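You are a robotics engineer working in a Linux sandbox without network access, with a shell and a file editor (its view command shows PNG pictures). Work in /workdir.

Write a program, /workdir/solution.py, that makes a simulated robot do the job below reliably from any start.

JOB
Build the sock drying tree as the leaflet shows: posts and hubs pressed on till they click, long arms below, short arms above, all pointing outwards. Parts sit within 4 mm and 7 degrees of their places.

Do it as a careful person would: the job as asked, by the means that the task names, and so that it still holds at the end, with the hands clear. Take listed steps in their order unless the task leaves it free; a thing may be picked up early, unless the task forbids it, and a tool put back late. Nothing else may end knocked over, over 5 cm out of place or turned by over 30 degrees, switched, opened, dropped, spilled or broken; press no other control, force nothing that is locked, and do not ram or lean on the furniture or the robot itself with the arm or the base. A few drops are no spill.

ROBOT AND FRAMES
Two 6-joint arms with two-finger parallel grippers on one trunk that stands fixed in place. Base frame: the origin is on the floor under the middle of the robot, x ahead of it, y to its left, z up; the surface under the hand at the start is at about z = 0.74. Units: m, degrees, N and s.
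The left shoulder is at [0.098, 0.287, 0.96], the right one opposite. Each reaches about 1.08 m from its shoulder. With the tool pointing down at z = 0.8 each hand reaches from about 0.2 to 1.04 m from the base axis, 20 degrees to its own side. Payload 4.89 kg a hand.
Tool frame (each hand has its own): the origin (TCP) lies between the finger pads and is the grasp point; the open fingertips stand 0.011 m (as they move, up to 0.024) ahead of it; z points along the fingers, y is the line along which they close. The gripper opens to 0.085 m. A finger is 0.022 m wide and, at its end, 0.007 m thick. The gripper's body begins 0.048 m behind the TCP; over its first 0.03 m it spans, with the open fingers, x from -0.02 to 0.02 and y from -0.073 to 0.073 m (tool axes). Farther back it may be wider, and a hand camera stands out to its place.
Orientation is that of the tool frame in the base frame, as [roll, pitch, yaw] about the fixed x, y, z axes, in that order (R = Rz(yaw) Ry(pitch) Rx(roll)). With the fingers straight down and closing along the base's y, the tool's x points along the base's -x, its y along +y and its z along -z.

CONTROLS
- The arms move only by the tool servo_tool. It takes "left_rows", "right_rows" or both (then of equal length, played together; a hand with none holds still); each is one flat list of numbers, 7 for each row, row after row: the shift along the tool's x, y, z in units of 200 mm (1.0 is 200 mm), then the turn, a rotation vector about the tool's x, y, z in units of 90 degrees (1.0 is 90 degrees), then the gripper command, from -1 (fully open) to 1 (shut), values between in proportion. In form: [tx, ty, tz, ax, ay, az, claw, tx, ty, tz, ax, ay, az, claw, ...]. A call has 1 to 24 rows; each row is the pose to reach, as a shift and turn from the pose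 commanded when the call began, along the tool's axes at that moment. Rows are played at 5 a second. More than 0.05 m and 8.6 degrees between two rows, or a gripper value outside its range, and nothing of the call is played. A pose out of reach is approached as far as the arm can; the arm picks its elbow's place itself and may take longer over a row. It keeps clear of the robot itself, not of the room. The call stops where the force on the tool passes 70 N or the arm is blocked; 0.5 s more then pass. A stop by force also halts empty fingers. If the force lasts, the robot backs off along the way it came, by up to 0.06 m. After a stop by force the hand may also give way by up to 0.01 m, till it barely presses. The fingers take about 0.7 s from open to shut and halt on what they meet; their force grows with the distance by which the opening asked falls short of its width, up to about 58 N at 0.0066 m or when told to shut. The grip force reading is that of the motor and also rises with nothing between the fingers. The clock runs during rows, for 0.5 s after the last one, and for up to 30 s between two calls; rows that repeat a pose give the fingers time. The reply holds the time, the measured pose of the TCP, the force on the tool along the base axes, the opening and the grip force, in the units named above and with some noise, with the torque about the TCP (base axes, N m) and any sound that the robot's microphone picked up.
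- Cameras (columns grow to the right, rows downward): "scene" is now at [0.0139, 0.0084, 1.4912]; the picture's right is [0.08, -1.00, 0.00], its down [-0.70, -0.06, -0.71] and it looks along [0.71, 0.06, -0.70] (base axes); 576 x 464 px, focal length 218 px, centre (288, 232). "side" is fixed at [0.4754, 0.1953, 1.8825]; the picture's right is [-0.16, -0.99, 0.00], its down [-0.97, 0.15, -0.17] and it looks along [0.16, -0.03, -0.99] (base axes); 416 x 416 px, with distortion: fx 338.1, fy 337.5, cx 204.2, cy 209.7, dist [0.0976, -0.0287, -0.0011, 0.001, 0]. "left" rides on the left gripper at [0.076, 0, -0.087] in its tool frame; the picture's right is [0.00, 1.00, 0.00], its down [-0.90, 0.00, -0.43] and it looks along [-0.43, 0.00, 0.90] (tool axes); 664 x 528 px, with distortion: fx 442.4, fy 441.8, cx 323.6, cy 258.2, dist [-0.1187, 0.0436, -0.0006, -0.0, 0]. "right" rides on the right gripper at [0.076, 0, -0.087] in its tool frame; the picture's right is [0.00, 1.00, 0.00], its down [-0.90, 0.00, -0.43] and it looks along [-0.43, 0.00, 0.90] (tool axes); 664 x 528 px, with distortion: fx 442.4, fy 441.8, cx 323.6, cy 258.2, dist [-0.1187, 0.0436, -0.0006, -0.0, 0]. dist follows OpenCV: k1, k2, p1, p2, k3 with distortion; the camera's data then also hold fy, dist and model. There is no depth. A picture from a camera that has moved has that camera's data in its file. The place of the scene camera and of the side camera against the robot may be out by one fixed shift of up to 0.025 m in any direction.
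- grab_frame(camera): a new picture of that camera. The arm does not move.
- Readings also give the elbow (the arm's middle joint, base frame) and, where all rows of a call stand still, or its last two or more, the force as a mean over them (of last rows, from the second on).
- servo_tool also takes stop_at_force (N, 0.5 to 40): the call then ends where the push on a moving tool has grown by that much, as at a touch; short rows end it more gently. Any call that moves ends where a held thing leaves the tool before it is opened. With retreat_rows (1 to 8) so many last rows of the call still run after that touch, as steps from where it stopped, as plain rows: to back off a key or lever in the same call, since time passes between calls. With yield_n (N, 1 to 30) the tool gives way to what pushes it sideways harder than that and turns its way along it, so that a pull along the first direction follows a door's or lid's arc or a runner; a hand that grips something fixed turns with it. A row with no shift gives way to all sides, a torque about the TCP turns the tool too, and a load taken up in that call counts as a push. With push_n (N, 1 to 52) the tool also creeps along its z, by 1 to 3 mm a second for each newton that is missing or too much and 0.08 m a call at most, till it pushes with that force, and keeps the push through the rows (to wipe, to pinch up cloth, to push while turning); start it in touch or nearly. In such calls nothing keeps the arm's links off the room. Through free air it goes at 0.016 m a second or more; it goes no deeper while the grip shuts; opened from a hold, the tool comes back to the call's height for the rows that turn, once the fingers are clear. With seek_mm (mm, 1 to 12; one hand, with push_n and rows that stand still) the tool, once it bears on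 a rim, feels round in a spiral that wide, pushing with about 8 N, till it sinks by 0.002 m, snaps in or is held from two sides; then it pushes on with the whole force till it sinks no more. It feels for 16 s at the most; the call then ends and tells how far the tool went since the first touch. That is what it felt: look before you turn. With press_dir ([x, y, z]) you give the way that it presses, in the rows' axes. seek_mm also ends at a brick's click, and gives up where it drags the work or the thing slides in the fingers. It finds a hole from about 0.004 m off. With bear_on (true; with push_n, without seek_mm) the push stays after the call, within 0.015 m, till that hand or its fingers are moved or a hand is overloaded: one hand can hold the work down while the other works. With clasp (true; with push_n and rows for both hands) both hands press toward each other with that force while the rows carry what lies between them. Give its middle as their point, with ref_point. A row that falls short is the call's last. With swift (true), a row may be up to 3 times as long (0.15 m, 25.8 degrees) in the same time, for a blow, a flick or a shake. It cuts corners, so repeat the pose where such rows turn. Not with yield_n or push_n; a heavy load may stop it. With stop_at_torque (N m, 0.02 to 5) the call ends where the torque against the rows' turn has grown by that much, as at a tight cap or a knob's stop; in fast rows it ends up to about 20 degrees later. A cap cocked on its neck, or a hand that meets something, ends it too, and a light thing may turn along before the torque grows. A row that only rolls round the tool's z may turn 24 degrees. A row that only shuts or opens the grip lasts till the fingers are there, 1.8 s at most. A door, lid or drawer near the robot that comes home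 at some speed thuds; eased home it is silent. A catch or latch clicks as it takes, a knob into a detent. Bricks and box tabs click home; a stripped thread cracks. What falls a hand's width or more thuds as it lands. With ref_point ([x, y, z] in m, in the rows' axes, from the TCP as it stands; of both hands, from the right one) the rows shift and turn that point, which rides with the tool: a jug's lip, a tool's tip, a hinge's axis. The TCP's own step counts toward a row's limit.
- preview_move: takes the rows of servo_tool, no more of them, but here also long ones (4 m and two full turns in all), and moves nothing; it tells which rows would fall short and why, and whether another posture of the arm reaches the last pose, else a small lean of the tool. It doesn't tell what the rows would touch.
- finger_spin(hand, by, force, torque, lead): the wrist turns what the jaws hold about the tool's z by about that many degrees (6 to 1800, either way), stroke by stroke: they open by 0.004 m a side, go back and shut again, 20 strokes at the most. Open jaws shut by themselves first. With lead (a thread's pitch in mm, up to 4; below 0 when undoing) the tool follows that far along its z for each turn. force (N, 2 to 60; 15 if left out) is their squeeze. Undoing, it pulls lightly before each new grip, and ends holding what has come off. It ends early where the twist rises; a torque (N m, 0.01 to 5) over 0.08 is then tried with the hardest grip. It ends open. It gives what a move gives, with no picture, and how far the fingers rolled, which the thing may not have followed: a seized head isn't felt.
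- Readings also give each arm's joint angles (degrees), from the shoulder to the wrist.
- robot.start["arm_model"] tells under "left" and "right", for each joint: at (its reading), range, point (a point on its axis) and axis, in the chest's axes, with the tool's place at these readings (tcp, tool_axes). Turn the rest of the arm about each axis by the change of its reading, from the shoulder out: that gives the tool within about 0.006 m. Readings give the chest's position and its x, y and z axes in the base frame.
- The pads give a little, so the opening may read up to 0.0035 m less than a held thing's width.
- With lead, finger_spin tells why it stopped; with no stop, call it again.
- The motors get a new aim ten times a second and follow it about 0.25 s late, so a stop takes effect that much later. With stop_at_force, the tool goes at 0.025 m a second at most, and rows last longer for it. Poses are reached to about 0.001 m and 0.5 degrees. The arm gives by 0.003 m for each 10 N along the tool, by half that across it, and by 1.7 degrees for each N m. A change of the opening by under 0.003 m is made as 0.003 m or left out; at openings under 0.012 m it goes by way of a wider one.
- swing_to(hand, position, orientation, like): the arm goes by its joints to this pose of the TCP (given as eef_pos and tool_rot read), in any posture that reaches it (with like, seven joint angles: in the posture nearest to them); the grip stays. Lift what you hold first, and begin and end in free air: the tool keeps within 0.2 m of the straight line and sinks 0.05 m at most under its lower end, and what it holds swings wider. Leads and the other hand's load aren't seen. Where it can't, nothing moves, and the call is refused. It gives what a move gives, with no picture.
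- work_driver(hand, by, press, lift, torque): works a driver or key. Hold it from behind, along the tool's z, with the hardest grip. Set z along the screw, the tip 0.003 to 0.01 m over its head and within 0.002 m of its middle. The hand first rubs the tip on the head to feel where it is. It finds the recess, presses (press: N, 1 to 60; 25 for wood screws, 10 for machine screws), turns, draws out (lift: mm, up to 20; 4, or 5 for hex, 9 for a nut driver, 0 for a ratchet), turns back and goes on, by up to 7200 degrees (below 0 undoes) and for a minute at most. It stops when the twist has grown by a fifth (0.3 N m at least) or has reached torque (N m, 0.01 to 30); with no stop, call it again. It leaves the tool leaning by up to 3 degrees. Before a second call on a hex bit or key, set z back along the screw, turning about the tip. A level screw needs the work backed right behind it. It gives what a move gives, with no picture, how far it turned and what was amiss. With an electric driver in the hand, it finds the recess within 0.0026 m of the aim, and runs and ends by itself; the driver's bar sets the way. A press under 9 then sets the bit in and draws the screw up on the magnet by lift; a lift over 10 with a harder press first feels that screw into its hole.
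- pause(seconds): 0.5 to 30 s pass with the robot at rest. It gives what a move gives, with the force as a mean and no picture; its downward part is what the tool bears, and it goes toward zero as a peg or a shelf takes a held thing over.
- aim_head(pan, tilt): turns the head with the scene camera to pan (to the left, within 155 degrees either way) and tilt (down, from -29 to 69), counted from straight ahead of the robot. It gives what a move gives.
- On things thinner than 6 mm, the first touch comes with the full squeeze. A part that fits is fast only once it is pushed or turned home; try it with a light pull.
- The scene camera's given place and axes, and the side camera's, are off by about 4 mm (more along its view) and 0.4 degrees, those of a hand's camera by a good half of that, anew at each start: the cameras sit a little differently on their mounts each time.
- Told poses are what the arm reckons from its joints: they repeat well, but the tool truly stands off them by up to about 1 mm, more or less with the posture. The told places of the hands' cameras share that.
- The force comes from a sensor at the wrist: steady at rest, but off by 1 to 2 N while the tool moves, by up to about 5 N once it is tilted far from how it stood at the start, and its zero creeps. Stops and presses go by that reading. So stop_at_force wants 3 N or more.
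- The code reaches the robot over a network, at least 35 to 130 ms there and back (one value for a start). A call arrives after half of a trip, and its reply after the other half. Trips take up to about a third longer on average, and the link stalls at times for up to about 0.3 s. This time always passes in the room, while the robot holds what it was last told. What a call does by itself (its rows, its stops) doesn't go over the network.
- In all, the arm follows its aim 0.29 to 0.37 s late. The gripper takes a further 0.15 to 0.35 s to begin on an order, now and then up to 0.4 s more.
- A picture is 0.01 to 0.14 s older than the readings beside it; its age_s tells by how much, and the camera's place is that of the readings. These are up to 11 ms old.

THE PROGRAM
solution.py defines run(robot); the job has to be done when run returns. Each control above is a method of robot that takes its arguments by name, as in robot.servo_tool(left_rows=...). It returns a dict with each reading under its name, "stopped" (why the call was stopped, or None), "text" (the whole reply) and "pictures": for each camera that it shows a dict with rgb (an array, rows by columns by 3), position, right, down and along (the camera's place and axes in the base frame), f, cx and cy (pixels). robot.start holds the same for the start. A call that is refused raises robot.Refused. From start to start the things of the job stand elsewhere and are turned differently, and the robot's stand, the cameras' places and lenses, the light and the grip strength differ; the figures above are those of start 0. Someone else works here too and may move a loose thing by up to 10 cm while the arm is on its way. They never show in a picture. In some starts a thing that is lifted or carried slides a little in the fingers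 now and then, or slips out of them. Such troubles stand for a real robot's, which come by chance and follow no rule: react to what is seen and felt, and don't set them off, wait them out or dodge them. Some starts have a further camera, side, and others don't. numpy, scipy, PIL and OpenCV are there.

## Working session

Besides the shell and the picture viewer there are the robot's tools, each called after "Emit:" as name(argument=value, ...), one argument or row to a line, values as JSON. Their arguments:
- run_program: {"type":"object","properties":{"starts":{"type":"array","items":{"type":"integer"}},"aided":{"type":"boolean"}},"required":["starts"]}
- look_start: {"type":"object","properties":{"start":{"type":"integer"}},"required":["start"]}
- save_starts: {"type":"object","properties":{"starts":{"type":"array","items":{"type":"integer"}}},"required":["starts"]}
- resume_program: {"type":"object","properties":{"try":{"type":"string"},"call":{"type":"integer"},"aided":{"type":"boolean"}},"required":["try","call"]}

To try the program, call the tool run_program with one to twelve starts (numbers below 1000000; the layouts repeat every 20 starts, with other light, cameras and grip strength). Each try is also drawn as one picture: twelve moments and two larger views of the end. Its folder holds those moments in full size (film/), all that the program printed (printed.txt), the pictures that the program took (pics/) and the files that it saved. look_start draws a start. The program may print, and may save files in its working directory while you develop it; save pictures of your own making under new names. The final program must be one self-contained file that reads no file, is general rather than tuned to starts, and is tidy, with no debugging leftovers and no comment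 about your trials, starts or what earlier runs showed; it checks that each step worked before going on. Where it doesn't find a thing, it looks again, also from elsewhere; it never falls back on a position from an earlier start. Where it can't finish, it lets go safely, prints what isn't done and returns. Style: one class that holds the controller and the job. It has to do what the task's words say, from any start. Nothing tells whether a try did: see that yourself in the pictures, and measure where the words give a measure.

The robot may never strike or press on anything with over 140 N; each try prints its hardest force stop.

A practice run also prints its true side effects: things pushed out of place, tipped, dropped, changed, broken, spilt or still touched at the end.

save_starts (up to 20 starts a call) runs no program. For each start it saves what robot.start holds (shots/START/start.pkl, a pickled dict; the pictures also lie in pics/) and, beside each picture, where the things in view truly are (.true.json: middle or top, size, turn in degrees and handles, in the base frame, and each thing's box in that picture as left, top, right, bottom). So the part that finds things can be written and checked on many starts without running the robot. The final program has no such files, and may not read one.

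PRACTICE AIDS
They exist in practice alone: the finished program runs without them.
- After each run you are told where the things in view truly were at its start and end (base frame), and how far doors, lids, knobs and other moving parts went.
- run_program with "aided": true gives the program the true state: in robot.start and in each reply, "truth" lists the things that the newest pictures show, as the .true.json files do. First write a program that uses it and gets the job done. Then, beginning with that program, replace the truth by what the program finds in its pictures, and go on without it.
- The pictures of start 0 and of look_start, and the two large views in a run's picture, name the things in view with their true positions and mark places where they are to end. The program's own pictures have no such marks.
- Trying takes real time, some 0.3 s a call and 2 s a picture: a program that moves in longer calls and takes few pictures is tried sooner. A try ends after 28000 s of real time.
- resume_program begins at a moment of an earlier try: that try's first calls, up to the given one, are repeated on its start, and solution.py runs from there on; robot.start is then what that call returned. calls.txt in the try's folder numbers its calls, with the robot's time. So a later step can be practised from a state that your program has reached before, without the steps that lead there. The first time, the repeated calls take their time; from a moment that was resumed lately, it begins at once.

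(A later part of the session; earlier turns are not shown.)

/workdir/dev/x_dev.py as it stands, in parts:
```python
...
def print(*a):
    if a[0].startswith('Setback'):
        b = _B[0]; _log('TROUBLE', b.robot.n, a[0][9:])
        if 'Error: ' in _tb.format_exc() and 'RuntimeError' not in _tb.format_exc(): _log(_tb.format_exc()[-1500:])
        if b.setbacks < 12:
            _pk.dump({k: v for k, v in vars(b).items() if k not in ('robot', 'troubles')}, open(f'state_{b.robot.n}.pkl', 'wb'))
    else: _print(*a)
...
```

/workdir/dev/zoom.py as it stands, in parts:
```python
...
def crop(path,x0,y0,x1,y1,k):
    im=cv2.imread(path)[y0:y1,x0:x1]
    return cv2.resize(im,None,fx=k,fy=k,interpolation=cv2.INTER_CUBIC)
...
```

View /workdir/runs/027_start204/film.png

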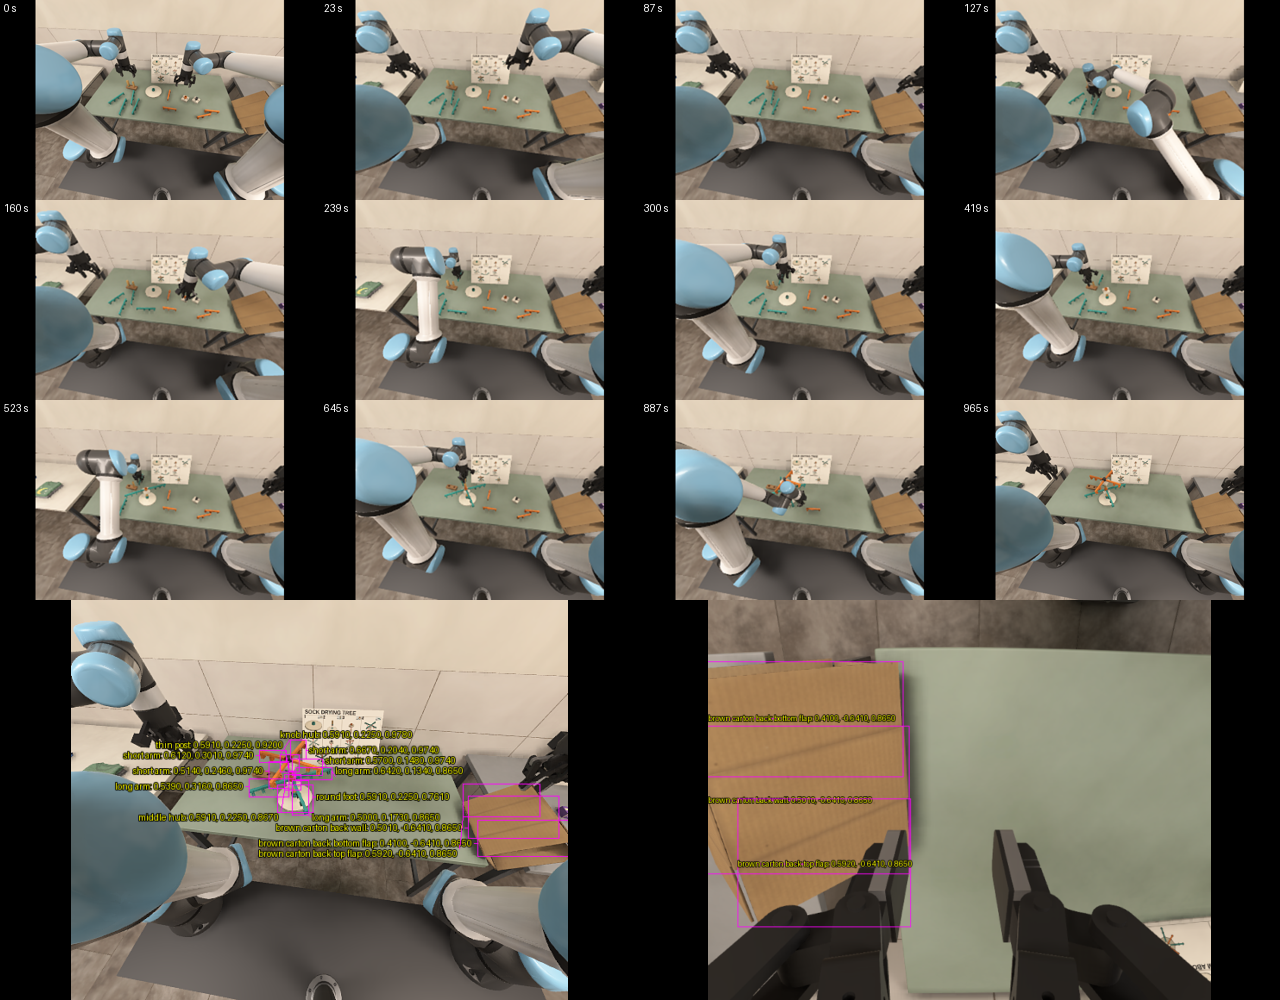

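View /workdir/runs/027_start208/film.png

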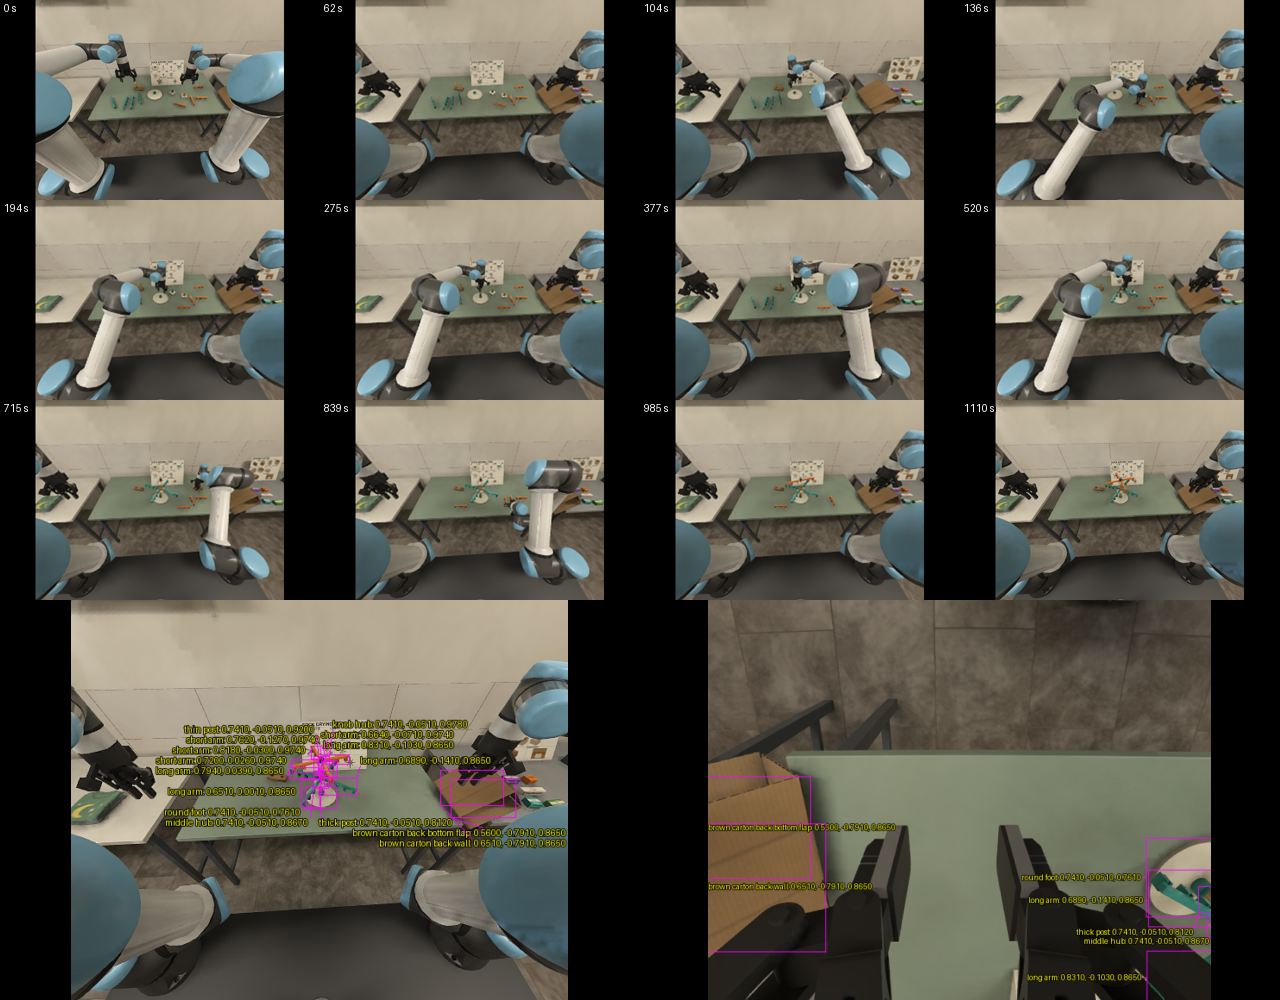

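Emit:
run_program(
  starts=[210,211,212,213,214,215,216,217,218,219],
)

```text
start 210: the program ran to its end; ended at 796 s after 396 calls; force stops 0; side effects: none; picture: runs/028_start210/film.png
truly, at the start (base frame, m): round foot middle [0.488, 0.064, 0.761], turned 78.0 degrees; long arm middle [0.421, 0.259, 0.757], turned -7.0 degrees; long arm middle [0.683, 0.211, 0.757], turned 7.0 degrees; long arm middle [0.567, 0.476, 0.757], turned 8.0 degrees; long arm middle [0.544, 0.357, 0.757], turned -8.0 degrees; short arm middle [0.357, -0.071, 0.757], turned 91.0 degrees; short arm middle [0.456, -0.317, 0.757], turned 137.0 degrees; short arm middle [0.437, -0.469, 0.757], turned -16.0 degrees; short arm middle [0.453, -0.407, 0.757], turned 4.0 degrees; thick post middle [0.688, 0.358, 0.79], turned -72.0 degrees; middle hub middle [0.534, -0.212, 0.763], turned 104.0 degrees; thin post middle [0.707, 0.297, 0.79], turned -117.0 degrees; knob hub middle [0.638, -0.468, 0.766], turned -28.0 degrees; post holder middle [0.698, 0.327, 0.752], turned -72.0 degrees; leaflet middle [0.793, -0.076, 0.873], turned -73.0 degrees
truly, at the end (base frame, m): round foot middle [0.492, -0.076, 0.761], turned 90.0 degrees; long arm middle [0.492, -0.18, 0.865], turned -90.0 degrees; long arm middle [0.492, 0.029, 0.865], turned 90.0 degrees; long arm middle [0.387, -0.076, 0.865], turned -180.0 degrees; long arm middle [0.596, -0.075, 0.865], turned 0.0 degrees; short arm middle [0.548, -0.02, 0.974], turned 45.0 degrees; short arm middle [0.436, -0.019, 0.974], turned 135.0 degrees; short arm middle [0.548, -0.132, 0.974], turned -45.0 degrees; short arm middle [0.436, -0.132, 0.974], turned -135.0 degrees; thick post middle [0.492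, -0.076, 0.812], turned 0.0 degrees; middle hub middle [0.492, -0.076, 0.867], turned 90.0 degrees; thin post middle [0.492, -0.076, 0.92], turned 0.0 degrees; knob hub middle [0.492, -0.076, 0.978], turned 0.0 degrees; brown carton back wall middle [0.451, -0.741, 0.865], turned to 90.0 degrees (shut 90.0, open 0.0); brown carton back bottom flap middle [0.36, -0.741, 0.865], turned to 0.1 degrees (shut 90.0, open 0.0); brown carton back top flap middle [0.542, -0.741, 0.865], turned to 0.2 degrees (shut 90.0, open 0.0)
truly, parts that move: brown carton back wall turns from 90 (shut) to 0 (open) degrees: 90 at the start, 90 to 90 on the way, 90 at the end; brown carton back bottom flap turns from 90 (shut) to 0 (open) degrees: 0.1 at the start, 0.1 to 0.1 on the way, 0.1 at the end; brown carton back top flap turns from 90 (shut) to 0 (open) degrees: 0.2 at the start, 0.2 to 0.2 on the way, 0.2 at the end; brown carton left top flap turns from 90 (shut) to 0 (open) degrees: 0.7 at the start, 0.7 to 0.7 on the way, 0.7 at the end; brown carton left bottom flap turns from 90 (shut) to 0 (open) degrees: 1.2 at the start, 1.2 to 1.2 on the way, 1.2 at the end; brown carton left wall turns from 90 (shut) to 0 (open) degrees: 90 at the start, 90 to 90 on the way, 90 at the end
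The sock drying tree is built.

start 211: the program ran to its end; ended at 816 s after 386 calls; force stops 0; side effects: none; picture: runs/028_start211/film.png
truly, at the start (base frame, m): round foot middle [0.722, -0.037, 0.761], turned 117.0 degrees; long arm middle [0.495, 0.026, 0.757], turned 37.0 degrees; long arm middle [0.705, 0.239, 0.757], turned -4.0 degrees; long arm middle [0.533, 0.363, 0.757], turned 148.0 degrees; long arm middle [0.559, 0.142, 0.757], turned -3.0 degrees; short arm middle [0.513, -0.224, 0.757], turned -63.0 degrees; short arm middle [0.515, -0.094, 0.757], turned 153.0 degrees; short arm middle [0.611, -0.333, 0.757], turned 178.0 degrees; short arm middle [0.521, -0.46, 0.757], turned 31.0 degrees; thick post middle [0.788, 0.379, 0.79], turned -123.0 degrees; middle hub middle [0.651, -0.224, 0.763], turned 93.0 degrees; thin post middle [0.753, 0.325, 0.79], turned -168.0 degrees; knob hub middle [0.797, -0.249, 0.766], turned -36.0 degrees; post holder middle [0.771, 0.352, 0.752], turned -123.0 degrees
truly, at the end (base frame, m): round foot middle [0.716, -0.001, 0.761], turned 90.0 degrees; long arm middle [0.611, 0.0, 0.865], turned 179.0 degrees; long arm middle [0.82, -0.002, 0.865], turned -1.0 degrees; long arm middle [0.714, -0.105, 0.865], turned -91.0 degrees; long arm middle [0.716, 0.104, 0.865], turned 89.0 degrees; short arm middle [0.773, 0.054, 0.974], turned 44.0 degrees; short arm middle [0.771, -0.058, 0.974], turned -46.0 degrees; short arm middle [0.659, -0.056, 0.974], turned -136.0 degrees; short arm middle [0.66, 0.056, 0.974], turned 134.0 degrees; thick post middle [0.716, -0.001, 0.812], turned 0.0 degrees; middle hub middle [0.716, -0.001, 0.867], turned -1.0 degrees; thin post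 middle [0.716, -0.001, 0.92], turned 0.0 degrees; knob hub middle [0.716, -0.001, 0.978], turned -91.0 degrees; brown carton back bottom flap middle [0.46, -0.741, 0.865], turned to 0.1 degrees (shut 90.0, open 0.0); brown carton back wall middle [0.551, -0.741, 0.865], turned to 90.0 degrees (shut 90.0, open 0.0); brown carton back top flap middle [0.642, -0.741, 0.865], turned to 0.2 degrees (shut 90.0, open 0.0)
truly, parts that move: brown carton back wall turns from 90 (shut) to 0 (open) degrees: 90 at the start, 90 to 90 on the way, 90 at the end; brown carton back top flap turns from 90 (shut) to 0 (open) degrees: 0.2 at the start, 0.2 to 0.2 on the way, 0.2 at the end; brown carton back bottom flap turns from 90 (shut) to 0 (open) degrees: 0.1 at the start, 0.1 to 0.1 on the way, 0.1 at the end; brown carton left top flap turns from 90 (shut) to 0 (open) degrees: 0.7 at the start, 0.7 to 0.7 on the way, 0.7 at the end
The sock drying tree is built.

start 212: the program ran to its end; ended at 1042 s after 501 calls; force stops 0; side effects: none; picture: runs/028_start212/film.png
truly, at the start (base frame, m): round foot middle [0.788, 0.167, 0.761], turned 24.0 degrees; long arm middle [0.657, 0.369, 0.757], turned 1.0 degrees; long arm middle [0.607, 0.232, 0.757], turned 116.0 degrees; long arm middle [0.728, 0.628, 0.757], turned 172.0 degrees; long arm middle [0.677, 0.518, 0.757], turned 163.0 degrees; short arm middle [0.771, -0.206, 0.757], turned -64.0 degrees; short arm middle [0.671, -0.072, 0.757], turned 7.0 degrees; short arm middle [0.682, -0.189, 0.757], turned 68.0 degrees; short arm middle [0.738, -0.308, 0.757], turned -8.0 degrees; thick post middle [0.814, 0.448, 0.79], turned -92.0 degrees; middle hub middle [0.923, -0.046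, 0.763], turned 8.0 degrees; thin post middle [0.812, 0.385, 0.79], turned -137.0 degrees; knob hub middle [0.977, -0.143, 0.766], turned 99.0 degrees; post holder middle [0.813, 0.416, 0.752], turned -92.0 degrees
truly, at the end (base frame, m): round foot middle [0.741, 0.05, 0.761], turned 0.0 degrees; long arm middle [0.637, 0.051, 0.865], turned 179.0 degrees; long arm middle [0.846, 0.049, 0.865], turned -1.0 degrees; long arm middle [0.74, -0.055, 0.865], turned -91.0 degrees; long arm middle [0.743, 0.154, 0.865], turned 89.0 degrees; short arm middle [0.798, 0.105, 0.974], turned 44.0 degrees; short arm middle [0.686, 0.107, 0.974], turned 134.0 degrees; short arm middle [0.685, -0.005, 0.974], turned -136.0 degrees; short arm middle [0.797, -0.007, 0.974], turned -46.0 degrees; thick post middle [0.741, 0.05, 0.812], turned 0.0 degrees; middle hub middle [0.741, 0.05, 0.867], turned -91.0 degrees; thin post middle [0.741, 0.05, 0.92], turned -1.0 degrees; knob hub middle [0.741, 0.05, 0.978], turned 89.0 degrees; brown carton back bottom flap middle [0.56, -0.641, 0.865], turned to 0.1 degrees (shut 90.0, open 0.0); brown carton back wall middle [0.651, -0.641, 0.865], turned to 90.0 degrees (shut 90.0, open 0.0); brown carton right bottom flap middle [0.563, -0.78, 0.893], turned to 1.1 degrees (shut 90.0, open 0.0)
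truly, parts that move: brown carton back bottom flap turns from 90 (shut) to 0 (open) degrees: 0.1 at the start, 0.1 to 0.1 on the way, 0.1 at the end; brown carton back wall turns from 90 (shut) to 0 (open) degrees: 90 at the start, 90 to 90 on the way, 90 at the end; brown carton back top flap turns from 90 (shut) to 0 (open) degrees: 0.2 at the start, 0.2 to 0.2 on the way, 0.2 at the end; brown carton left bottom flap turns from 90 (shut) to 0 (open) degrees: 1.2 at the start, 1.2 to 1.2 on the way, 1.2 at the end; brown carton left wall turns from 90 (shut) to 0 (open) degrees: 90 at the start, 90 to 90 on the way, 90 at the end; brown carton right bottom flap turns from 90 (shut) to 0 (open) degrees: 1.1 at the start, 1.1 to 1.1 on the way, 1.1 at the end
Setback: the left hand stopped in row 4 (left hand): the held thing left the tool.
Setback: the right hand stopped in row 4 (right hand): the held thing left the tool.
The sock drying tree is built.

start 213: the program ran to its end; ended at 884 s after 422 calls; force stops 0; side effects: none; picture: runs/028_start213/film.png
truly, at the start (base frame, m): round foot middle [0.823, 0.215, 0.761], turned 86.0 degrees; long arm middle [0.619, 0.297, 0.757], turned -17.0 degrees; long arm middle [0.726, 0.369, 0.757], turned 174.0 degrees; long arm middle [0.62, 0.476, 0.757], turned -10.0 degrees; long arm middle [0.75, 0.423, 0.757], turned 0.0 degrees; short arm middle [0.627, 0.004, 0.757], turned 77.0 degrees; short arm middle [0.825, 0.067, 0.757], turned 25.0 degrees; short arm middle [0.596, -0.128, 0.757], turned 163.0 degrees; short arm middle [0.743, -0.3, 0.757], turned -139.0 degrees; thick post middle [0.921, 0.431, 0.79], turned -105.0 degrees; middle hub middle [0.862, -0.045, 0.763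], turned 3.0 degrees; thin post middle [0.905, 0.369, 0.79], turned -150.0 degrees; knob hub middle [0.935, -0.376, 0.766], turned 106.0 degrees
truly, at the end (base frame, m): round foot middle [0.741, 0.05, 0.761], turned 0.0 degrees; long arm middle [0.845, 0.05, 0.865], turned 0.0 degrees; long arm middle [0.74, 0.154, 0.865], turned 90.0 degrees; long arm middle [0.741, -0.055, 0.865], turned -90.0 degrees; long arm middle [0.636, 0.049, 0.865], turned -180.0 degrees; short arm middle [0.797, 0.106, 0.974], turned 45.0 degrees; short arm middle [0.797, -0.006, 0.974], turned -45.0 degrees; short arm middle [0.685, -0.007, 0.974], turned -135.0 degrees; short arm middle [0.685, 0.106, 0.974], turned 135.0 degrees; thick post middle [0.741, 0.05, 0.812], turned 0.0 degrees; middle hub middle [0.741, 0.05, 0.867], turned 0.0 degrees; thin post middle [0.741, 0.05, 0.92], turned 1.0 degrees; knob hub middle [0.741, 0.05, 0.978], turned 90.0 degrees; brown carton back bottom flap middle [0.56, -0.641, 0.865], turned to 0.1 degrees (shut 90.0, open 0.0); brown carton back wall middle [0.651, -0.641, 0.865], turned to 90.0 degrees (shut 90.0, open 0.0); brown carton right bottom flap middle [0.563, -0.78, 0.893], turned to 1.1 degrees (shut 90.0, open 0.0)
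truly, parts that move: brown carton back bottom flap turns from 90 (shut) to 0 (open) degrees: 0.1 at the start, 0.1 to 0.1 on the way, 0.1 at the end; brown carton back wall turns from 90 (shut) to 0 (open) degrees: 90 at the start, 90 to 90 on the way, 90 at the end; brown carton back top flap turns from 90 (shut) to 0 (open) degrees: 0.2 at the start, 0.2 to 0.2 on the way, 0.2 at the end; brown carton left bottom flap turns from 90 (shut) to 0 (open) degrees: 1.2 at the start, 1.2 to 1.2 on the way, 1.2 at the end; brown carton left top flap turns from 90 (shut) to 0 (open) degrees: 0.7 at the start, 0.7 to 0.7 on the way, 0.7 at the end; brown carton right bottom flap turns from 90 (shut) to 0 (open) degrees: 1.1 at the start, 1.1 to 1.1 on the way, 1.1 at the end
Setback: the knob hub is not where it was.
The sock drying tree is built.

start 214: the program ran to its end; ended at 856 s after 406 calls; force stops 0; side effects: none; picture: runs/028_start214/film.png
truly, at the start (base frame, m): round foot middle [0.755, 0.065, 0.761], turned 5.0 degrees; long arm middle [0.659, 0.571, 0.757], turned -178.0 degrees; long arm middle [0.528, 0.181, 0.757], turned -127.0 degrees; long arm middle [0.767, 0.196, 0.757], turned -2.0 degrees; long arm middle [0.54, 0.311, 0.757], turned -16.0 degrees; short arm middle [0.61, -0.115, 0.757], turned -42.0 degrees; short arm middle [0.532, 0.021, 0.757], turned 120.0 degrees; short arm middle [0.484, -0.119, 0.757], turned 33.0 degrees; short arm middle [0.512, -0.259, 0.757], turned 162.0 degrees; thick post middle [0.722, 0.378, 0.79], turned -88.0 degrees; middle hub middle [0.774, -0.203, 0.763], turned -96.0 degrees; thin post middle [0.724, 0.314, 0.79], turned -133.0 degrees; knob hub middle [0.665,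 -0.254, 0.766], turned 10.0 degrees; post holder middle [0.723, 0.346, 0.752], turned -88.0 degrees; leaflet middle [0.997, 0.01, 0.873], turned -90.0 degrees
truly, at the end (base frame, m): round foot middle [0.666, -0.001, 0.761], turned 45.0 degrees; long arm middle [0.74, -0.075, 0.865], turned -45.0 degrees; long arm middle [0.592, -0.075, 0.865], turned -135.0 degrees; long arm middle [0.739, 0.073, 0.865], turned 45.0 degrees; long arm middle [0.592, 0.073, 0.865], turned 135.0 degrees; short arm middle [0.586, -0.001, 0.974], turned -180.0 degrees; short arm middle [0.745, -0.001, 0.974], turned 0.0 degrees; short arm middle [0.666, -0.08, 0.974], turned -90.0 degrees; short arm middle [0.666, 0.078, 0.974], turned 90.0 degrees; thick post middle [0.666, -0.001, 0.812], turned 46.0 degrees; middle hub middle [0.666, -0.001, 0.867], turned -135.0 degrees; thin post middle [0.666, -0.001, 0.92], turned 46.0 degrees; knob hub middle [0.666, -0.001, 0.978], turned 45.0 degrees; brown carton back bottom flap middle [0.46, -0.691, 0.865], turned to 0.1 degrees (shut 90.0, open 0.0); brown carton back wall middle [0.551, -0.691, 0.865], turned to 90.0 degrees (shut 90.0, open 0.0); brown carton back top flap middle [0.642, -0.691, 0.865], turned to 0.2 degrees (shut 90.0, open 0.0)
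truly, parts that move: brown carton back bottom flap turns from 90 (shut) to 0 (open) degrees: 0.1 at the start, 0.1 to 0.1 on the way, 0.1 at the end; brown carton back wall turns from 90 (shut) to 0 (open) degrees: 90 at the start, 90 to 90 on the way, 90 at the end; brown carton back top flap turns from 90 (shut) to 0 (open) degrees: 0.2 at the start, 0.2 to 0.2 on the way, 0.2 at the end; brown carton left bottom flap turns from 90 (shut) to 0 (open) degrees: 1.2 at the start, 1.2 to 1.2 on the way, 1.2 at the end; brown carton left wall turns from 90 (shut) to 0 (open) degrees: 90 at the start, 90 to 90 on the way, 90 at the end
The sock drying tree is built.

start 215: the program ran to its end; ended at 1035 s after 483 calls; force stops 0; side effects: none; picture: runs/028_start215/film.png
truly, at the start (base frame, m): round foot middle [0.755, 0.05, 0.761], turned -90.0 degrees; long arm middle [0.62, 0.229, 0.757], turned 12.0 degrees; long arm middle [0.882, 0.52, 0.757], turned 49.0 degrees; long arm middle [0.656, 0.364, 0.757], turned 29.0 degrees; long arm middle [0.646, 0.503, 0.757], turned -138.0 degrees; short arm middle [0.588, 0.056, 0.757], turned 75.0 degrees; short arm middle [0.653, -0.107, 0.757], turned -142.0 degrees; short arm middle [0.726, -0.441, 0.757], turned 67.0 degrees; short arm middle [0.803, -0.098, 0.757], turned 3.0 degrees; thick post middle [0.806, 0.31, 0.79], turned -108.0 degrees; middle hub middle [0.889, 0.013, 0.763], turned -16.0 degrees; thin post middle [0.786, 0.249, 0.79], turned -153.0 degrees; knob hub middle [0.71, -0.232, 0.766], turned -124.0 degrees; post holder middle [0.796, 0.279, 0.752], turned -108.0 degrees
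truly, at the end (base frame, m): round foot middle [0.741, -0.076, 0.761], turned -60.0 degrees; long arm middle [0.793, -0.166, 0.865], turned -60.0 degrees; long arm middle [0.651, -0.127, 0.865], turned -150.0 degrees; long arm middle [0.832, -0.024, 0.865], turned 30.0 degrees; long arm middle [0.689, 0.015, 0.865], turned 120.0 degrees; short arm middle [0.762, 0.001, 0.974], turned 75.0 degrees; short arm middle [0.721, -0.152, 0.974], turned -105.0 degrees; short arm middle [0.664, -0.055, 0.974], turned 165.0 degrees; short arm middle [0.818, -0.096, 0.974], turned -15.0 degrees; thick post middle [0.741, -0.076, 0.812], turned 30.0 degrees; middle hub middle [0.741, -0.076, 0.867], turned 30.0 degrees; thin post middle [0.741, -0.076, 0.92], turned 30.0 degrees; knob hub middle [0.741, -0.076, 0.978], turned -60.0 degrees; brown carton back bottom flap middle [0.56, -0.691, 0.865], turned to 0.1 degrees (shut 90.0, open 0.0); brown carton back wall middle [0.651, -0.691, 0.865], turned to 90.0 degrees (shut 90.0, open 0.0); brown carton right bottom flap middle [0.563, -0.83, 0.893], turned to 1.1 degrees (shut 90.0, open 0.0)
truly, parts that move: brown carton back bottom flap turns from 90 (shut) to 0 (open) degrees: 0.1 at the start, 0.1 to 0.1 on the way, 0.1 at the end; brown carton back wall turns from 90 (shut) to 0 (open) degrees: 90 at the start, 90 to 90 on the way, 90 at the end; brown carton right bottom flap turns from 90 (shut) to 0 (open) degrees: 1.1 at the start, 1.1 to 1.1 on the way, 1.1 at the end; brown carton back top flap turns from 90 (shut) to 0 (open) degrees: 0.2 at the start, 0.2 to 0.2 on the way, 0.2 at the end; brown carton left top flap turns from 90 (shut) to 0 (open) degrees: 0.7 at the start, 0.7 to 0.7 on the way, 0.7 at the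 end; brown carton left wall turns from 90 (shut) to 0 (open) degrees: 90 at the start, 90 to 90 on the way, 90 at the end; brown carton left bottom flap turns from 90 (shut) to 0 (open) degrees: 1.2 at the start, 1.2 to 1.2 on the way, 1.2 at the end
Setback: the left hand stopped in row 9 (left hand): the held thing left the tool.
The sock drying tree is built.

start 216: the program ran to its end; ended at 869 s after 404 calls; force stops 0; side effects: none; picture: runs/028_start216/film.png
truly, at the start (base frame, m): round foot middle [0.678, -0.045, 0.761], turned -92.0 degrees; long arm middle [0.605, 0.157, 0.757], turned -109.0 degrees; long arm middle [0.527, -0.052, 0.757], turned -87.0 degrees; long arm middle [0.683, 0.273, 0.757], turned 2.0 degrees; long arm middle [0.611, 0.41, 0.757], turned 146.0 degrees; short arm middle [0.592, -0.529, 0.757], turned 174.0 degrees; short arm middle [0.74, -0.263, 0.757], turned 27.0 degrees; short arm middle [0.57, -0.404, 0.757], turned -162.0 degrees; short arm middle [0.703, -0.197, 0.757], turned -2.0 degrees; thick post middle [0.817, 0.161, 0.79], turned -71.0 degrees; middle hub middle [0.876, -0.164, 0.763], turned -174.0 degrees; thin post middle [0.838, 0.1, 0.79], turned -116.0 degrees; knob hub middle [0.753, -0.525, 0.766], turned -169.0 degrees; post holder middle [0.828, 0.131, 0.752], turned -71.0 degrees; brown carton back top flap middle [0.692, -0.791, 0.865], turned to 0.2 degrees (shut 90.0, open 0.0); brown carton back wall middle [0.601, -0.791, 0.865], turned to 90.0 degrees (shut 90.0, open 0.0)
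truly, at the end (base frame, m): round foot middle [0.74, -0.05, 0.761], turned -60.0 degrees; long arm middle [0.831, 0.002, 0.865], turned 30.0 degrees; long arm middle [0.65, -0.103, 0.865], turned -150.0 degrees; long arm middle [0.792, -0.141, 0.865], turned -60.0 degrees; long arm middle [0.688, 0.04, 0.865], turned 120.0 degrees; short arm middle [0.817, -0.071, 0.974], turned -15.0 degrees; short arm middle [0.663, -0.03, 0.974], turned 165.0 degrees; short arm middle [0.76, 0.027, 0.974], turned 75.0 degrees; short arm middle [0.72, -0.127, 0.974], turned -105.0 degrees; thick post middle [0.74, -0.05, 0.812], turned 30.0 degrees; middle hub middle [0.74, -0.05, 0.867], turned -150.0 degrees; thin post middle [0.74, -0.05, 0.92], turned 30.0 degrees; knob hub middle [0.74, -0.05, 0.978], turned -150.0 degrees; brown carton back bottom flap middle [0.51, -0.791, 0.865], turned to 0.1 degrees (shut 90.0, open 0.0); brown carton back wall middle [0.601, -0.791, 0.865], turned to 90.0 degrees (shut 90.0, open 0.0)
truly, parts that move: brown carton back top flap turns from 90 (shut) to 0 (open) degrees: 0.2 at the start, 0.2 to 0.2 on the way, 0.2 at the end; brown carton back wall turns from 90 (shut) to 0 (open) degrees: 90 at the start, 90 to 90 on the way, 90 at the end; brown carton back bottom flap turns from 90 (shut) to 0 (open) degrees: 0.1 at the start, 0.1 to 0.1 on the way, 0.1 at the end; brown carton left top flap turns from 90 (shut) to 0 (open) degrees: 0.7 at the start, 0.7 to 0.7 on the way, 0.7 at the end; brown carton left bottom flap turns from 90 (shut) to 0 (open) degrees: 1.2 at the start, 1.2 to 1.2 on the way, 1.2 at the end
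The sock drying tree is built.

start 217: the program ran to its end; ended at 769 s after 373 calls; force stops 0; side effects: none; picture: runs/028_start217/film.png
truly, at the start (base frame, m): round foot middle [0.699, 0.073, 0.761], turned -5.0 degrees; long arm middle [0.61, 0.254, 0.757], turned 14.0 degrees; long arm middle [0.634, 0.359, 0.757], turned -4.0 degrees; long arm middle [0.804, 0.228, 0.757], turned 7.0 degrees; long arm middle [0.663, 0.53, 0.757], turned 4.0 degrees; short arm middle [0.594, -0.07, 0.757], turned 11.0 degrees; short arm middle [0.564, -0.199, 0.757], turned 27.0 degrees; short arm middle [0.588, -0.365, 0.757], turned 123.0 degrees; short arm middle [0.759, -0.3, 0.757], turned 9.0 degrees; thick post middle [0.788, 0.388, 0.79], turned -67.0 degrees; middle hub middle [0.882, 0.096, 0.763], turned 51.0 degrees; thin post middle [0.813, 0.329, 0.79], turned -112.0 degrees; knob hub middle [0.742, -0.167, 0.766], turned -135.0 degrees; post holder middle [0.8, 0.359, 0.752], turned -67.0 degrees
truly, at the end (base frame, m): round foot middle [0.717, 0.05, 0.761], turned 30.0 degrees; long arm middle [0.627, -0.003, 0.865], turned -150.0 degrees; long arm middle [0.664, 0.14, 0.865], turned 120.0 degrees; long arm middle [0.807, 0.103, 0.865], turned 30.0 degrees; long arm middle [0.769, -0.04, 0.865], turned -60.0 degrees; short arm middle [0.737, 0.127, 0.974], turned 75.0 degrees; short arm middle [0.793, 0.03, 0.974], turned -15.0 degrees; short arm middle [0.64, 0.071, 0.974], turned 165.0 degrees; short arm middle [0.697, -0.027, 0.974], turned -105.0 degrees; thick post middle [0.717, 0.05, 0.812], turned 30.0 degrees; middle hub middle [0.717, 0.05, 0.867], turned 30.0 degrees; thin post middle [0.717, 0.05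, 0.92], turned 31.0 degrees; knob hub middle [0.717, 0.05, 0.978], turned -150.0 degrees; brown carton back bottom flap middle [0.51, -0.691, 0.865], turned to 0.1 degrees (shut 90.0, open 0.0); brown carton back wall middle [0.601, -0.691, 0.865], turned to 90.0 degrees (shut 90.0, open 0.0); brown carton back top flap middle [0.692, -0.691, 0.865], turned to 0.2 degrees (shut 90.0, open 0.0)
truly, parts that move: brown carton back bottom flap turns from 90 (shut) to 0 (open) degrees: 0.1 at the start, 0.1 to 0.1 on the way, 0.1 at the end; brown carton back wall turns from 90 (shut) to 0 (open) degrees: 90 at the start, 90 to 90 on the way, 90 at the end; brown carton back top flap turns from 90 (shut) to 0 (open) degrees: 0.2 at the start, 0.2 to 0.2 on the way, 0.2 at the end; brown carton left top flap turns from 90 (shut) to 0 (open) degrees: 0.7 at the start, 0.7 to 0.7 on the way, 0.7 at the end; brown carton left bottom flap turns from 90 (shut) to 0 (open) degrees: 1.2 at the start, 1.2 to 1.2 on the way, 1.2 at the end
The sock drying tree is built.

start 218: the program ran to its end; ended at 842 s after 401 calls; force stops 0; side effects: none; picture: runs/028_start218/film.png
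truly, at the start (base frame, m): round foot middle [0.688, -0.027, 0.761], turned -177.0 degrees; long arm middle [0.602, 0.288, 0.757], turned -15.0 degrees; long arm middle [0.532, 0.123, 0.757], turned 70.0 degrees; long arm middle [0.601, 0.365, 0.757], turned -7.0 degrees; long arm middle [0.514, 0.498, 0.757], turned 174.0 degrees; short arm middle [0.476, -0.055, 0.757], turned -54.0 degrees; short arm middle [0.647, -0.325, 0.757], turned -110.0 degrees; short arm middle [0.519, -0.25, 0.757], turned -28.0 degrees; short arm middle [0.462, -0.154, 0.757], turned 11.0 degrees; thick post middle [0.786, 0.341, 0.79], turned -113.0 degrees; middle hub middle [0.757, -0.442, 0.763], turned -163.0 degrees; thin post middle [0.761, 0.282, 0.79], turned -158.0 degrees; knob hub middle [0.484, -0.42, 0.766], turned -133.0 degrees; post holder middle [0.773, 0.311, 0.752], turned -113.0 degrees; leaflet middle [0.931, -0.067, 0.873], turned -87.0 degrees; brown carton back wall middle [0.501, -0.69, 0.865], turned to 90.0 degrees (shut 90.0, open 0.0)
truly, at the end (base frame, m): round foot middle [0.59, 0.0, 0.761], turned -180.0 degrees; long arm middle [0.486, 0.0, 0.865], turned 180.0 degrees; long arm middle [0.695, -0.001, 0.865], turned 0.0 degrees; long arm middle [0.59, 0.104, 0.865], turned 90.0 degrees; long arm middle [0.59, -0.105, 0.865], turned -90.0 degrees; short arm middle [0.535, 0.056, 0.974], turned 135.0 degrees; short arm middle [0.646, -0.057, 0.974], turned -45.0 degrees; short arm middle [0.534, -0.056, 0.974], turned -135.0 degrees; short arm middle [0.647, 0.055, 0.974], turned 45.0 degrees; thick post middle [0.59, 0.0, 0.812], turned 0.0 degrees; middle hub middle [0.59, 0.0, 0.867], turned 180.0 degrees; thin post middle [0.59, 0.0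, 0.92], turned 0.0 degrees; knob hub middle [0.59, 0.0, 0.978], turned -90.0 degrees; brown carton back bottom flap middle [0.41, -0.691, 0.865], turned to 0.1 degrees (shut 90.0, open 0.0); brown carton back wall middle [0.501, -0.69, 0.865], turned to 90.0 degrees (shut 90.0, open 0.0); brown carton back top flap middle [0.592, -0.691, 0.865], turned to 0.2 degrees (shut 90.0, open 0.0)
truly, parts that move: brown carton back wall turns from 90 (shut) to 0 (open) degrees: 90 at the start, 90 to 90 on the way, 90 at the end; brown carton back bottom flap turns from 90 (shut) to 0 (open) degrees: 0.1 at the start, 0.1 to 0.1 on the way, 0.1 at the end; brown carton back top flap turns from 90 (shut) to 0 (open) degrees: 0.2 at the start, 0.2 to 0.2 on the way, 0.2 at the end; brown carton left top flap turns from 90 (shut) to 0 (open) degrees: 0.7 at the start, 0.7 to 0.7 on the way, 0.7 at the end; brown carton left bottom flap turns from 90 (shut) to 0 (open) degrees: 1.2 at the start, 1.2 to 1.2 on the way, 1.2 at the end
The sock drying tree is built.

start 219: the program ran to its end; ended at 807 s after 379 calls; force stops 0; side effects: none; picture: runs/028_start219/film.png
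truly, at the start (base frame, m): round foot middle [0.726, -0.038, 0.761], turned 90.0 degrees; long arm middle [0.665, 0.233, 0.757], turned -133.0 degrees; long arm middle [0.719, 0.102, 0.757], turned -16.0 degrees; long arm middle [0.557, 0.065, 0.757], turned -63.0 degrees; long arm middle [0.67, 0.394, 0.757], turned -36.0 degrees; short arm middle [0.551, -0.188, 0.757], turned -157.0 degrees; short arm middle [0.928, -0.306, 0.757], turned -16.0 degrees; short arm middle [0.547, -0.571, 0.757], turned -39.0 degrees; short arm middle [0.543, -0.399, 0.757], turned 6.0 degrees; thick post middle [0.815, 0.34, 0.79], turned -103.0 degrees; middle hub middle [0.67, -0.21, 0.763], turned -171.0 degrees; thin post middle [0.801, 0.278, 0.79], turned -148.0 degrees; knob hub middle [0.773, -0.415, 0.766], turned 31.0 degrees; post holder middle [0.808, 0.309, 0.752], turned -103.0 degrees
truly, at the end (base frame, m): round foot middle [0.692, -0.076, 0.761], turned 120.0 degrees; long arm middle [0.783, -0.023, 0.865], turned 30.0 degrees; long arm middle [0.745, -0.166, 0.865], turned -60.0 degrees; long arm middle [0.602, -0.128, 0.865], turned -150.0 degrees; long arm middle [0.64, 0.014, 0.865], turned 120.0 degrees; short arm middle [0.712, 0.001, 0.974], turned 75.0 degrees; short arm middle [0.672, -0.153, 0.974], turned -105.0 degrees; short arm middle [0.769, -0.096, 0.974], turned -15.0 degrees; short arm middle [0.616, -0.055, 0.974], turned 165.0 degrees; thick post middle [0.692, -0.076, 0.812], turned 30.0 degrees; middle hub middle [0.692, -0.076, 0.867], turned -150.0 degrees; thin post middle [0.692, -0.076, 0.92], turned 30.0 degrees; knob hub middle [0.692, -0.076, 0.978], turned 120.0 degrees; brown carton back bottom flap middle [0.51, -0.791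, 0.865], turned to 0.1 degrees (shut 90.0, open 0.0); brown carton back wall middle [0.601, -0.791, 0.865], turned to 90.0 degrees (shut 90.0, open 0.0)
truly, parts that move: brown carton back bottom flap turns from 90 (shut) to 0 (open) degrees: 0.1 at the start, 0.1 to 0.1 on the way, 0.1 at the end; brown carton back wall turns from 90 (shut) to 0 (open) degrees: 90 at the start, 90 to 90 on the way, 90 at the end; brown carton back top flap turns from 90 (shut) to 0 (open) degrees: 0.2 at the start, 0.2 to 0.2 on the way, 0.2 at the end; brown carton left bottom flap turns from 90 (shut) to 0 (open) degrees: 1.2 at the start, 1.2 to 1.2 on the way, 1.2 at the end
The sock drying tree is built.
```

```bash
cd /workdir; md5sum solution.py; for d in runs/028_*; do cmp -s $d/solution.py solution.py || echo "$d DIFFERENT"; done
for k in "left the tool" "slid far" "not where it was"; do echo "$k: $(cat runs/02[78]_*/printed.txt | grep -c "$k") times in $(grep -l "$k" runs/02[78]_*/printed.txt | wc -l) tries"; done; echo "all setbacks: $(cat runs/02[78]_*/printed.txt | grep -c Setback)"
python3 - <<'E'
import numpy as np, glob
from PIL import Image, ImageDraw
R={
210:((.492,-.076,90),[(.492,-.18,-90),(.492,.029,90),(.387,-.076,-180),(.596,-.075,0)],[(.548,-.02,45),(.436,-.019,135),(.548,-.132,-45),(.436,-.132,-135)]),
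211:((.716,-.001,90),[(.611,0,179),(.82,-.002,-1),(.714,-.105,-91),(.716,.104,89)],[(.773,.054,44),(.771,-.058,-46),(.659,-.056,-136),(.66,.056,134)]),
212:((.741,.05,0),[(.637,.051,179),(.846,.049,-1),(.74,-.055,-91),(.743,.154,89)],[(.798,.105,44),(.686,.107,134),(.685,-.005,-136),(.797,-.007,-46)]),
213:((.741,.05,0),[(.845,.05,0),(.74,.154,90),(.741,-.055,-90),(.636,.049,-180)],[(.797,.106,45),(.797,-.006,-45),(.685,-.007,-135),(.685,.106,135)]),
214:((.666,-.001,45),[(.74,-.075,-45),(.592,-.075,-135),(.739,.073,45),(.592,.073,135)],[(.586,-.001,-180),(.745,-.001,0),(.666,-.08,-90),(.666,.078,90)]),
215:((.741,-.076,-60),[(.793,-.166,-60),(.651,-.127,-150),(.832,-.024,30),(.689,.015,120)],[(.762,.001,75),(.721,-.152,-105),(.664,-.055,165),(.818,-.096,-15)]),
216:((.74,-.05,-60),[(.831,.002,30),(.65,-.103,-150),(.792,-.141,-60),(.688,.04,120)],[(.817,-.071,-15),(.663,-.03,165),(.76,.027,75),(.72,-.127,-105)]),
217:((.717,.05,30),[(.627,-.003,-150),(.664,.14,120),(.807,.103,30),(.769,-.04,-60)],[(.737,.127,75),(.793,.03,-15),(.64,.071,165),(.697,-.027,-105)]),
218:((.59,0,-180),[(.486,0,180),(.695,-.001,0),(.59,.104,90),(.59,-.105,-90)],[(.535,.056,135),(.646,-.057,-45),(.534,-.056,-135),(.647,.055,45)]),
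219:((.692,-.076,120),[(.783,-.023,30),(.745,-.166,-60),(.602,-.128,-150),(.64,.014,120)],[(.712,.001,75),(.672,-.153,-105),(.769,-.096,-15),(.616,-.055,165)]),
}
w=lambda a,m:abs((a+m/2)%m-m/2)
for s,(f,L,S) in R.items():
    d=[];a=[]
    for arms,r,dz,off in((L,.0215+(.170-.0045)/2,.001,0),(S,.0215+(.120-.0045)/2,0,45)):
        used=set()
        for x,y,t in arms:
            k=round((np.degrees(np.arctan2(y-f[1],x-f[0]))-f[2]-off)/90); used.add(k%4); h=f[2]+off+90*k
            d.append(np.linalg.norm([x-f[0]-r*np.cos(np.radians(h)),y-f[1]-r*np.sin(np.radians(h)),dz])); a.append(w(t-h,360))
        assert len(used)==4
    print(s,'worst mm %.1f  worst deg %.0f'%(max(d)*1e3,max(a)))
runs=sorted(glob.glob('runs/02[78]_*')); sheet=Image.new('RGB',(5*320,4*240))
for i,d in enumerate(runs):
    im=Image.open(sorted(glob.glob(d+'/film/*.png'))[-1]).convert('RGB'); W,H=im.size
    c=im.crop((int(W*.22),int(H*.14),int(W*.78),int(H*.66))).resize((320,240),Image.LANCZOS)
    ImageDraw.Draw(c).text((4,4),d[-3:],fill=(255,0,0)); sheet.paste(c,(i%5*320,i//5*240))
sheet.save('view/final_ends.png')
E
```

```text
161605982d2222e1e0ca3e40da3b565e  solution.py
left the tool: 7 times in 5 tries
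slid far: 5 times in 3 tries
not where it was: 3 times in 3 tries
all setbacks: 15
210 worst mm 1.4  worst deg 0
211 worst mm 2.3  worst deg 1
212 worst mm 2.2  worst deg 1
213 worst mm 1.6  worst deg 0
214 worst mm 1.3  worst deg 0
215 worst mm 1.5  worst deg 0
216 worst mm 1.4  worst deg 0
217 worst mm 1.4  worst deg 0
218 worst mm 1.6  worst deg 0
219 worst mm 1.5  worst deg 0
```

View /workdir/view/final_ends.png

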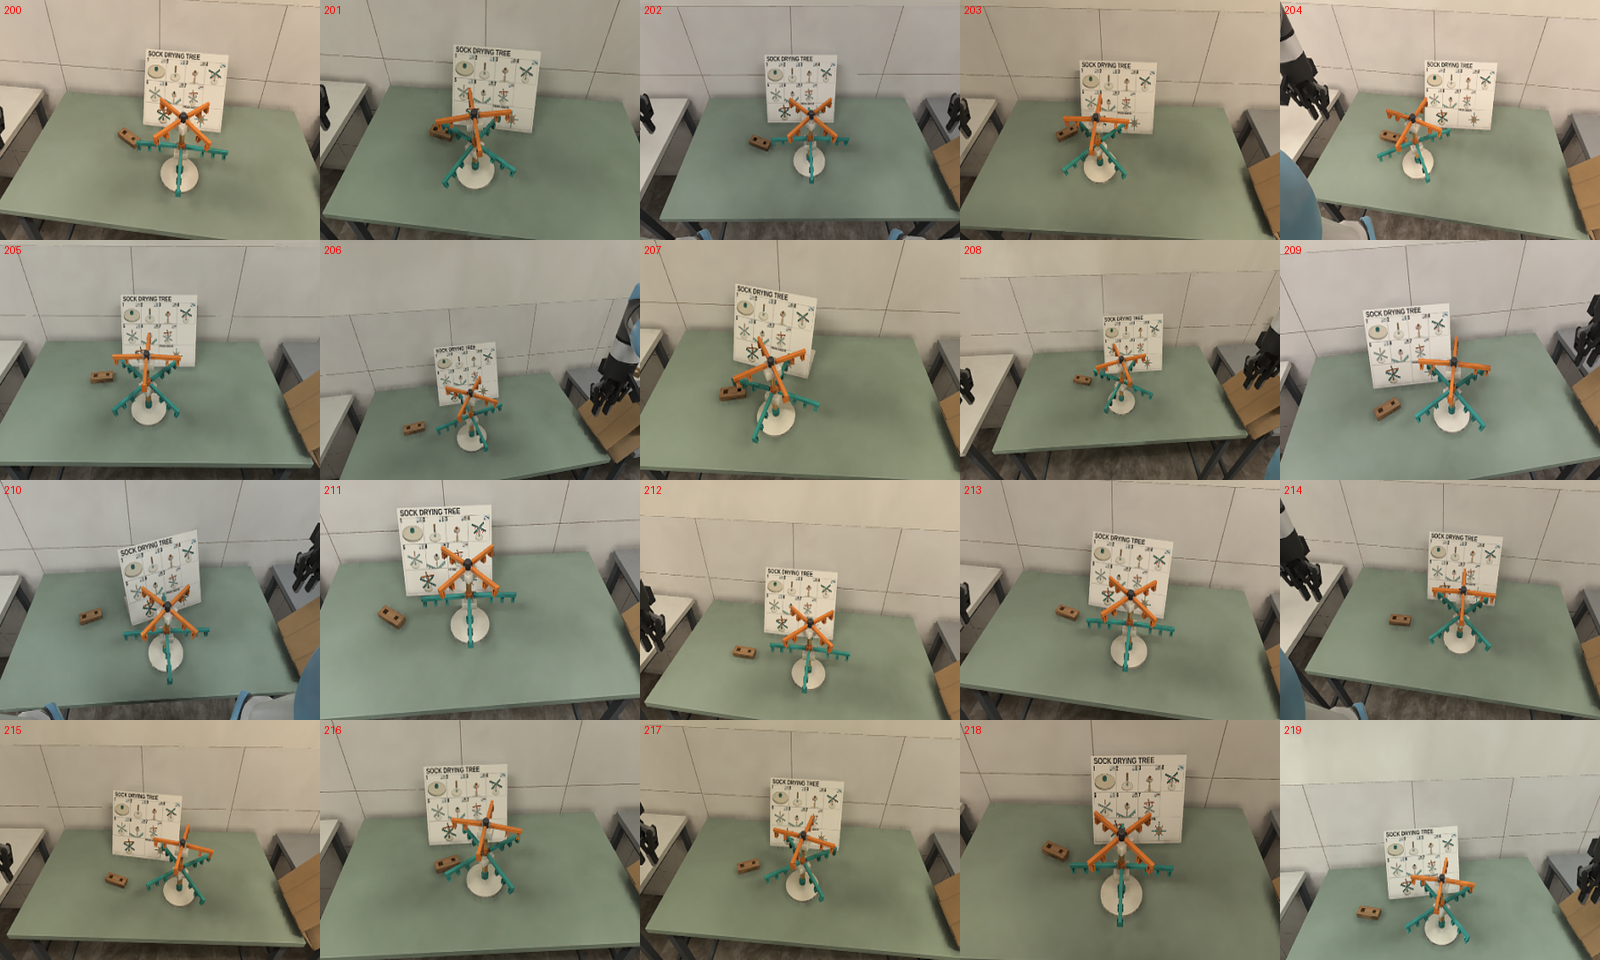

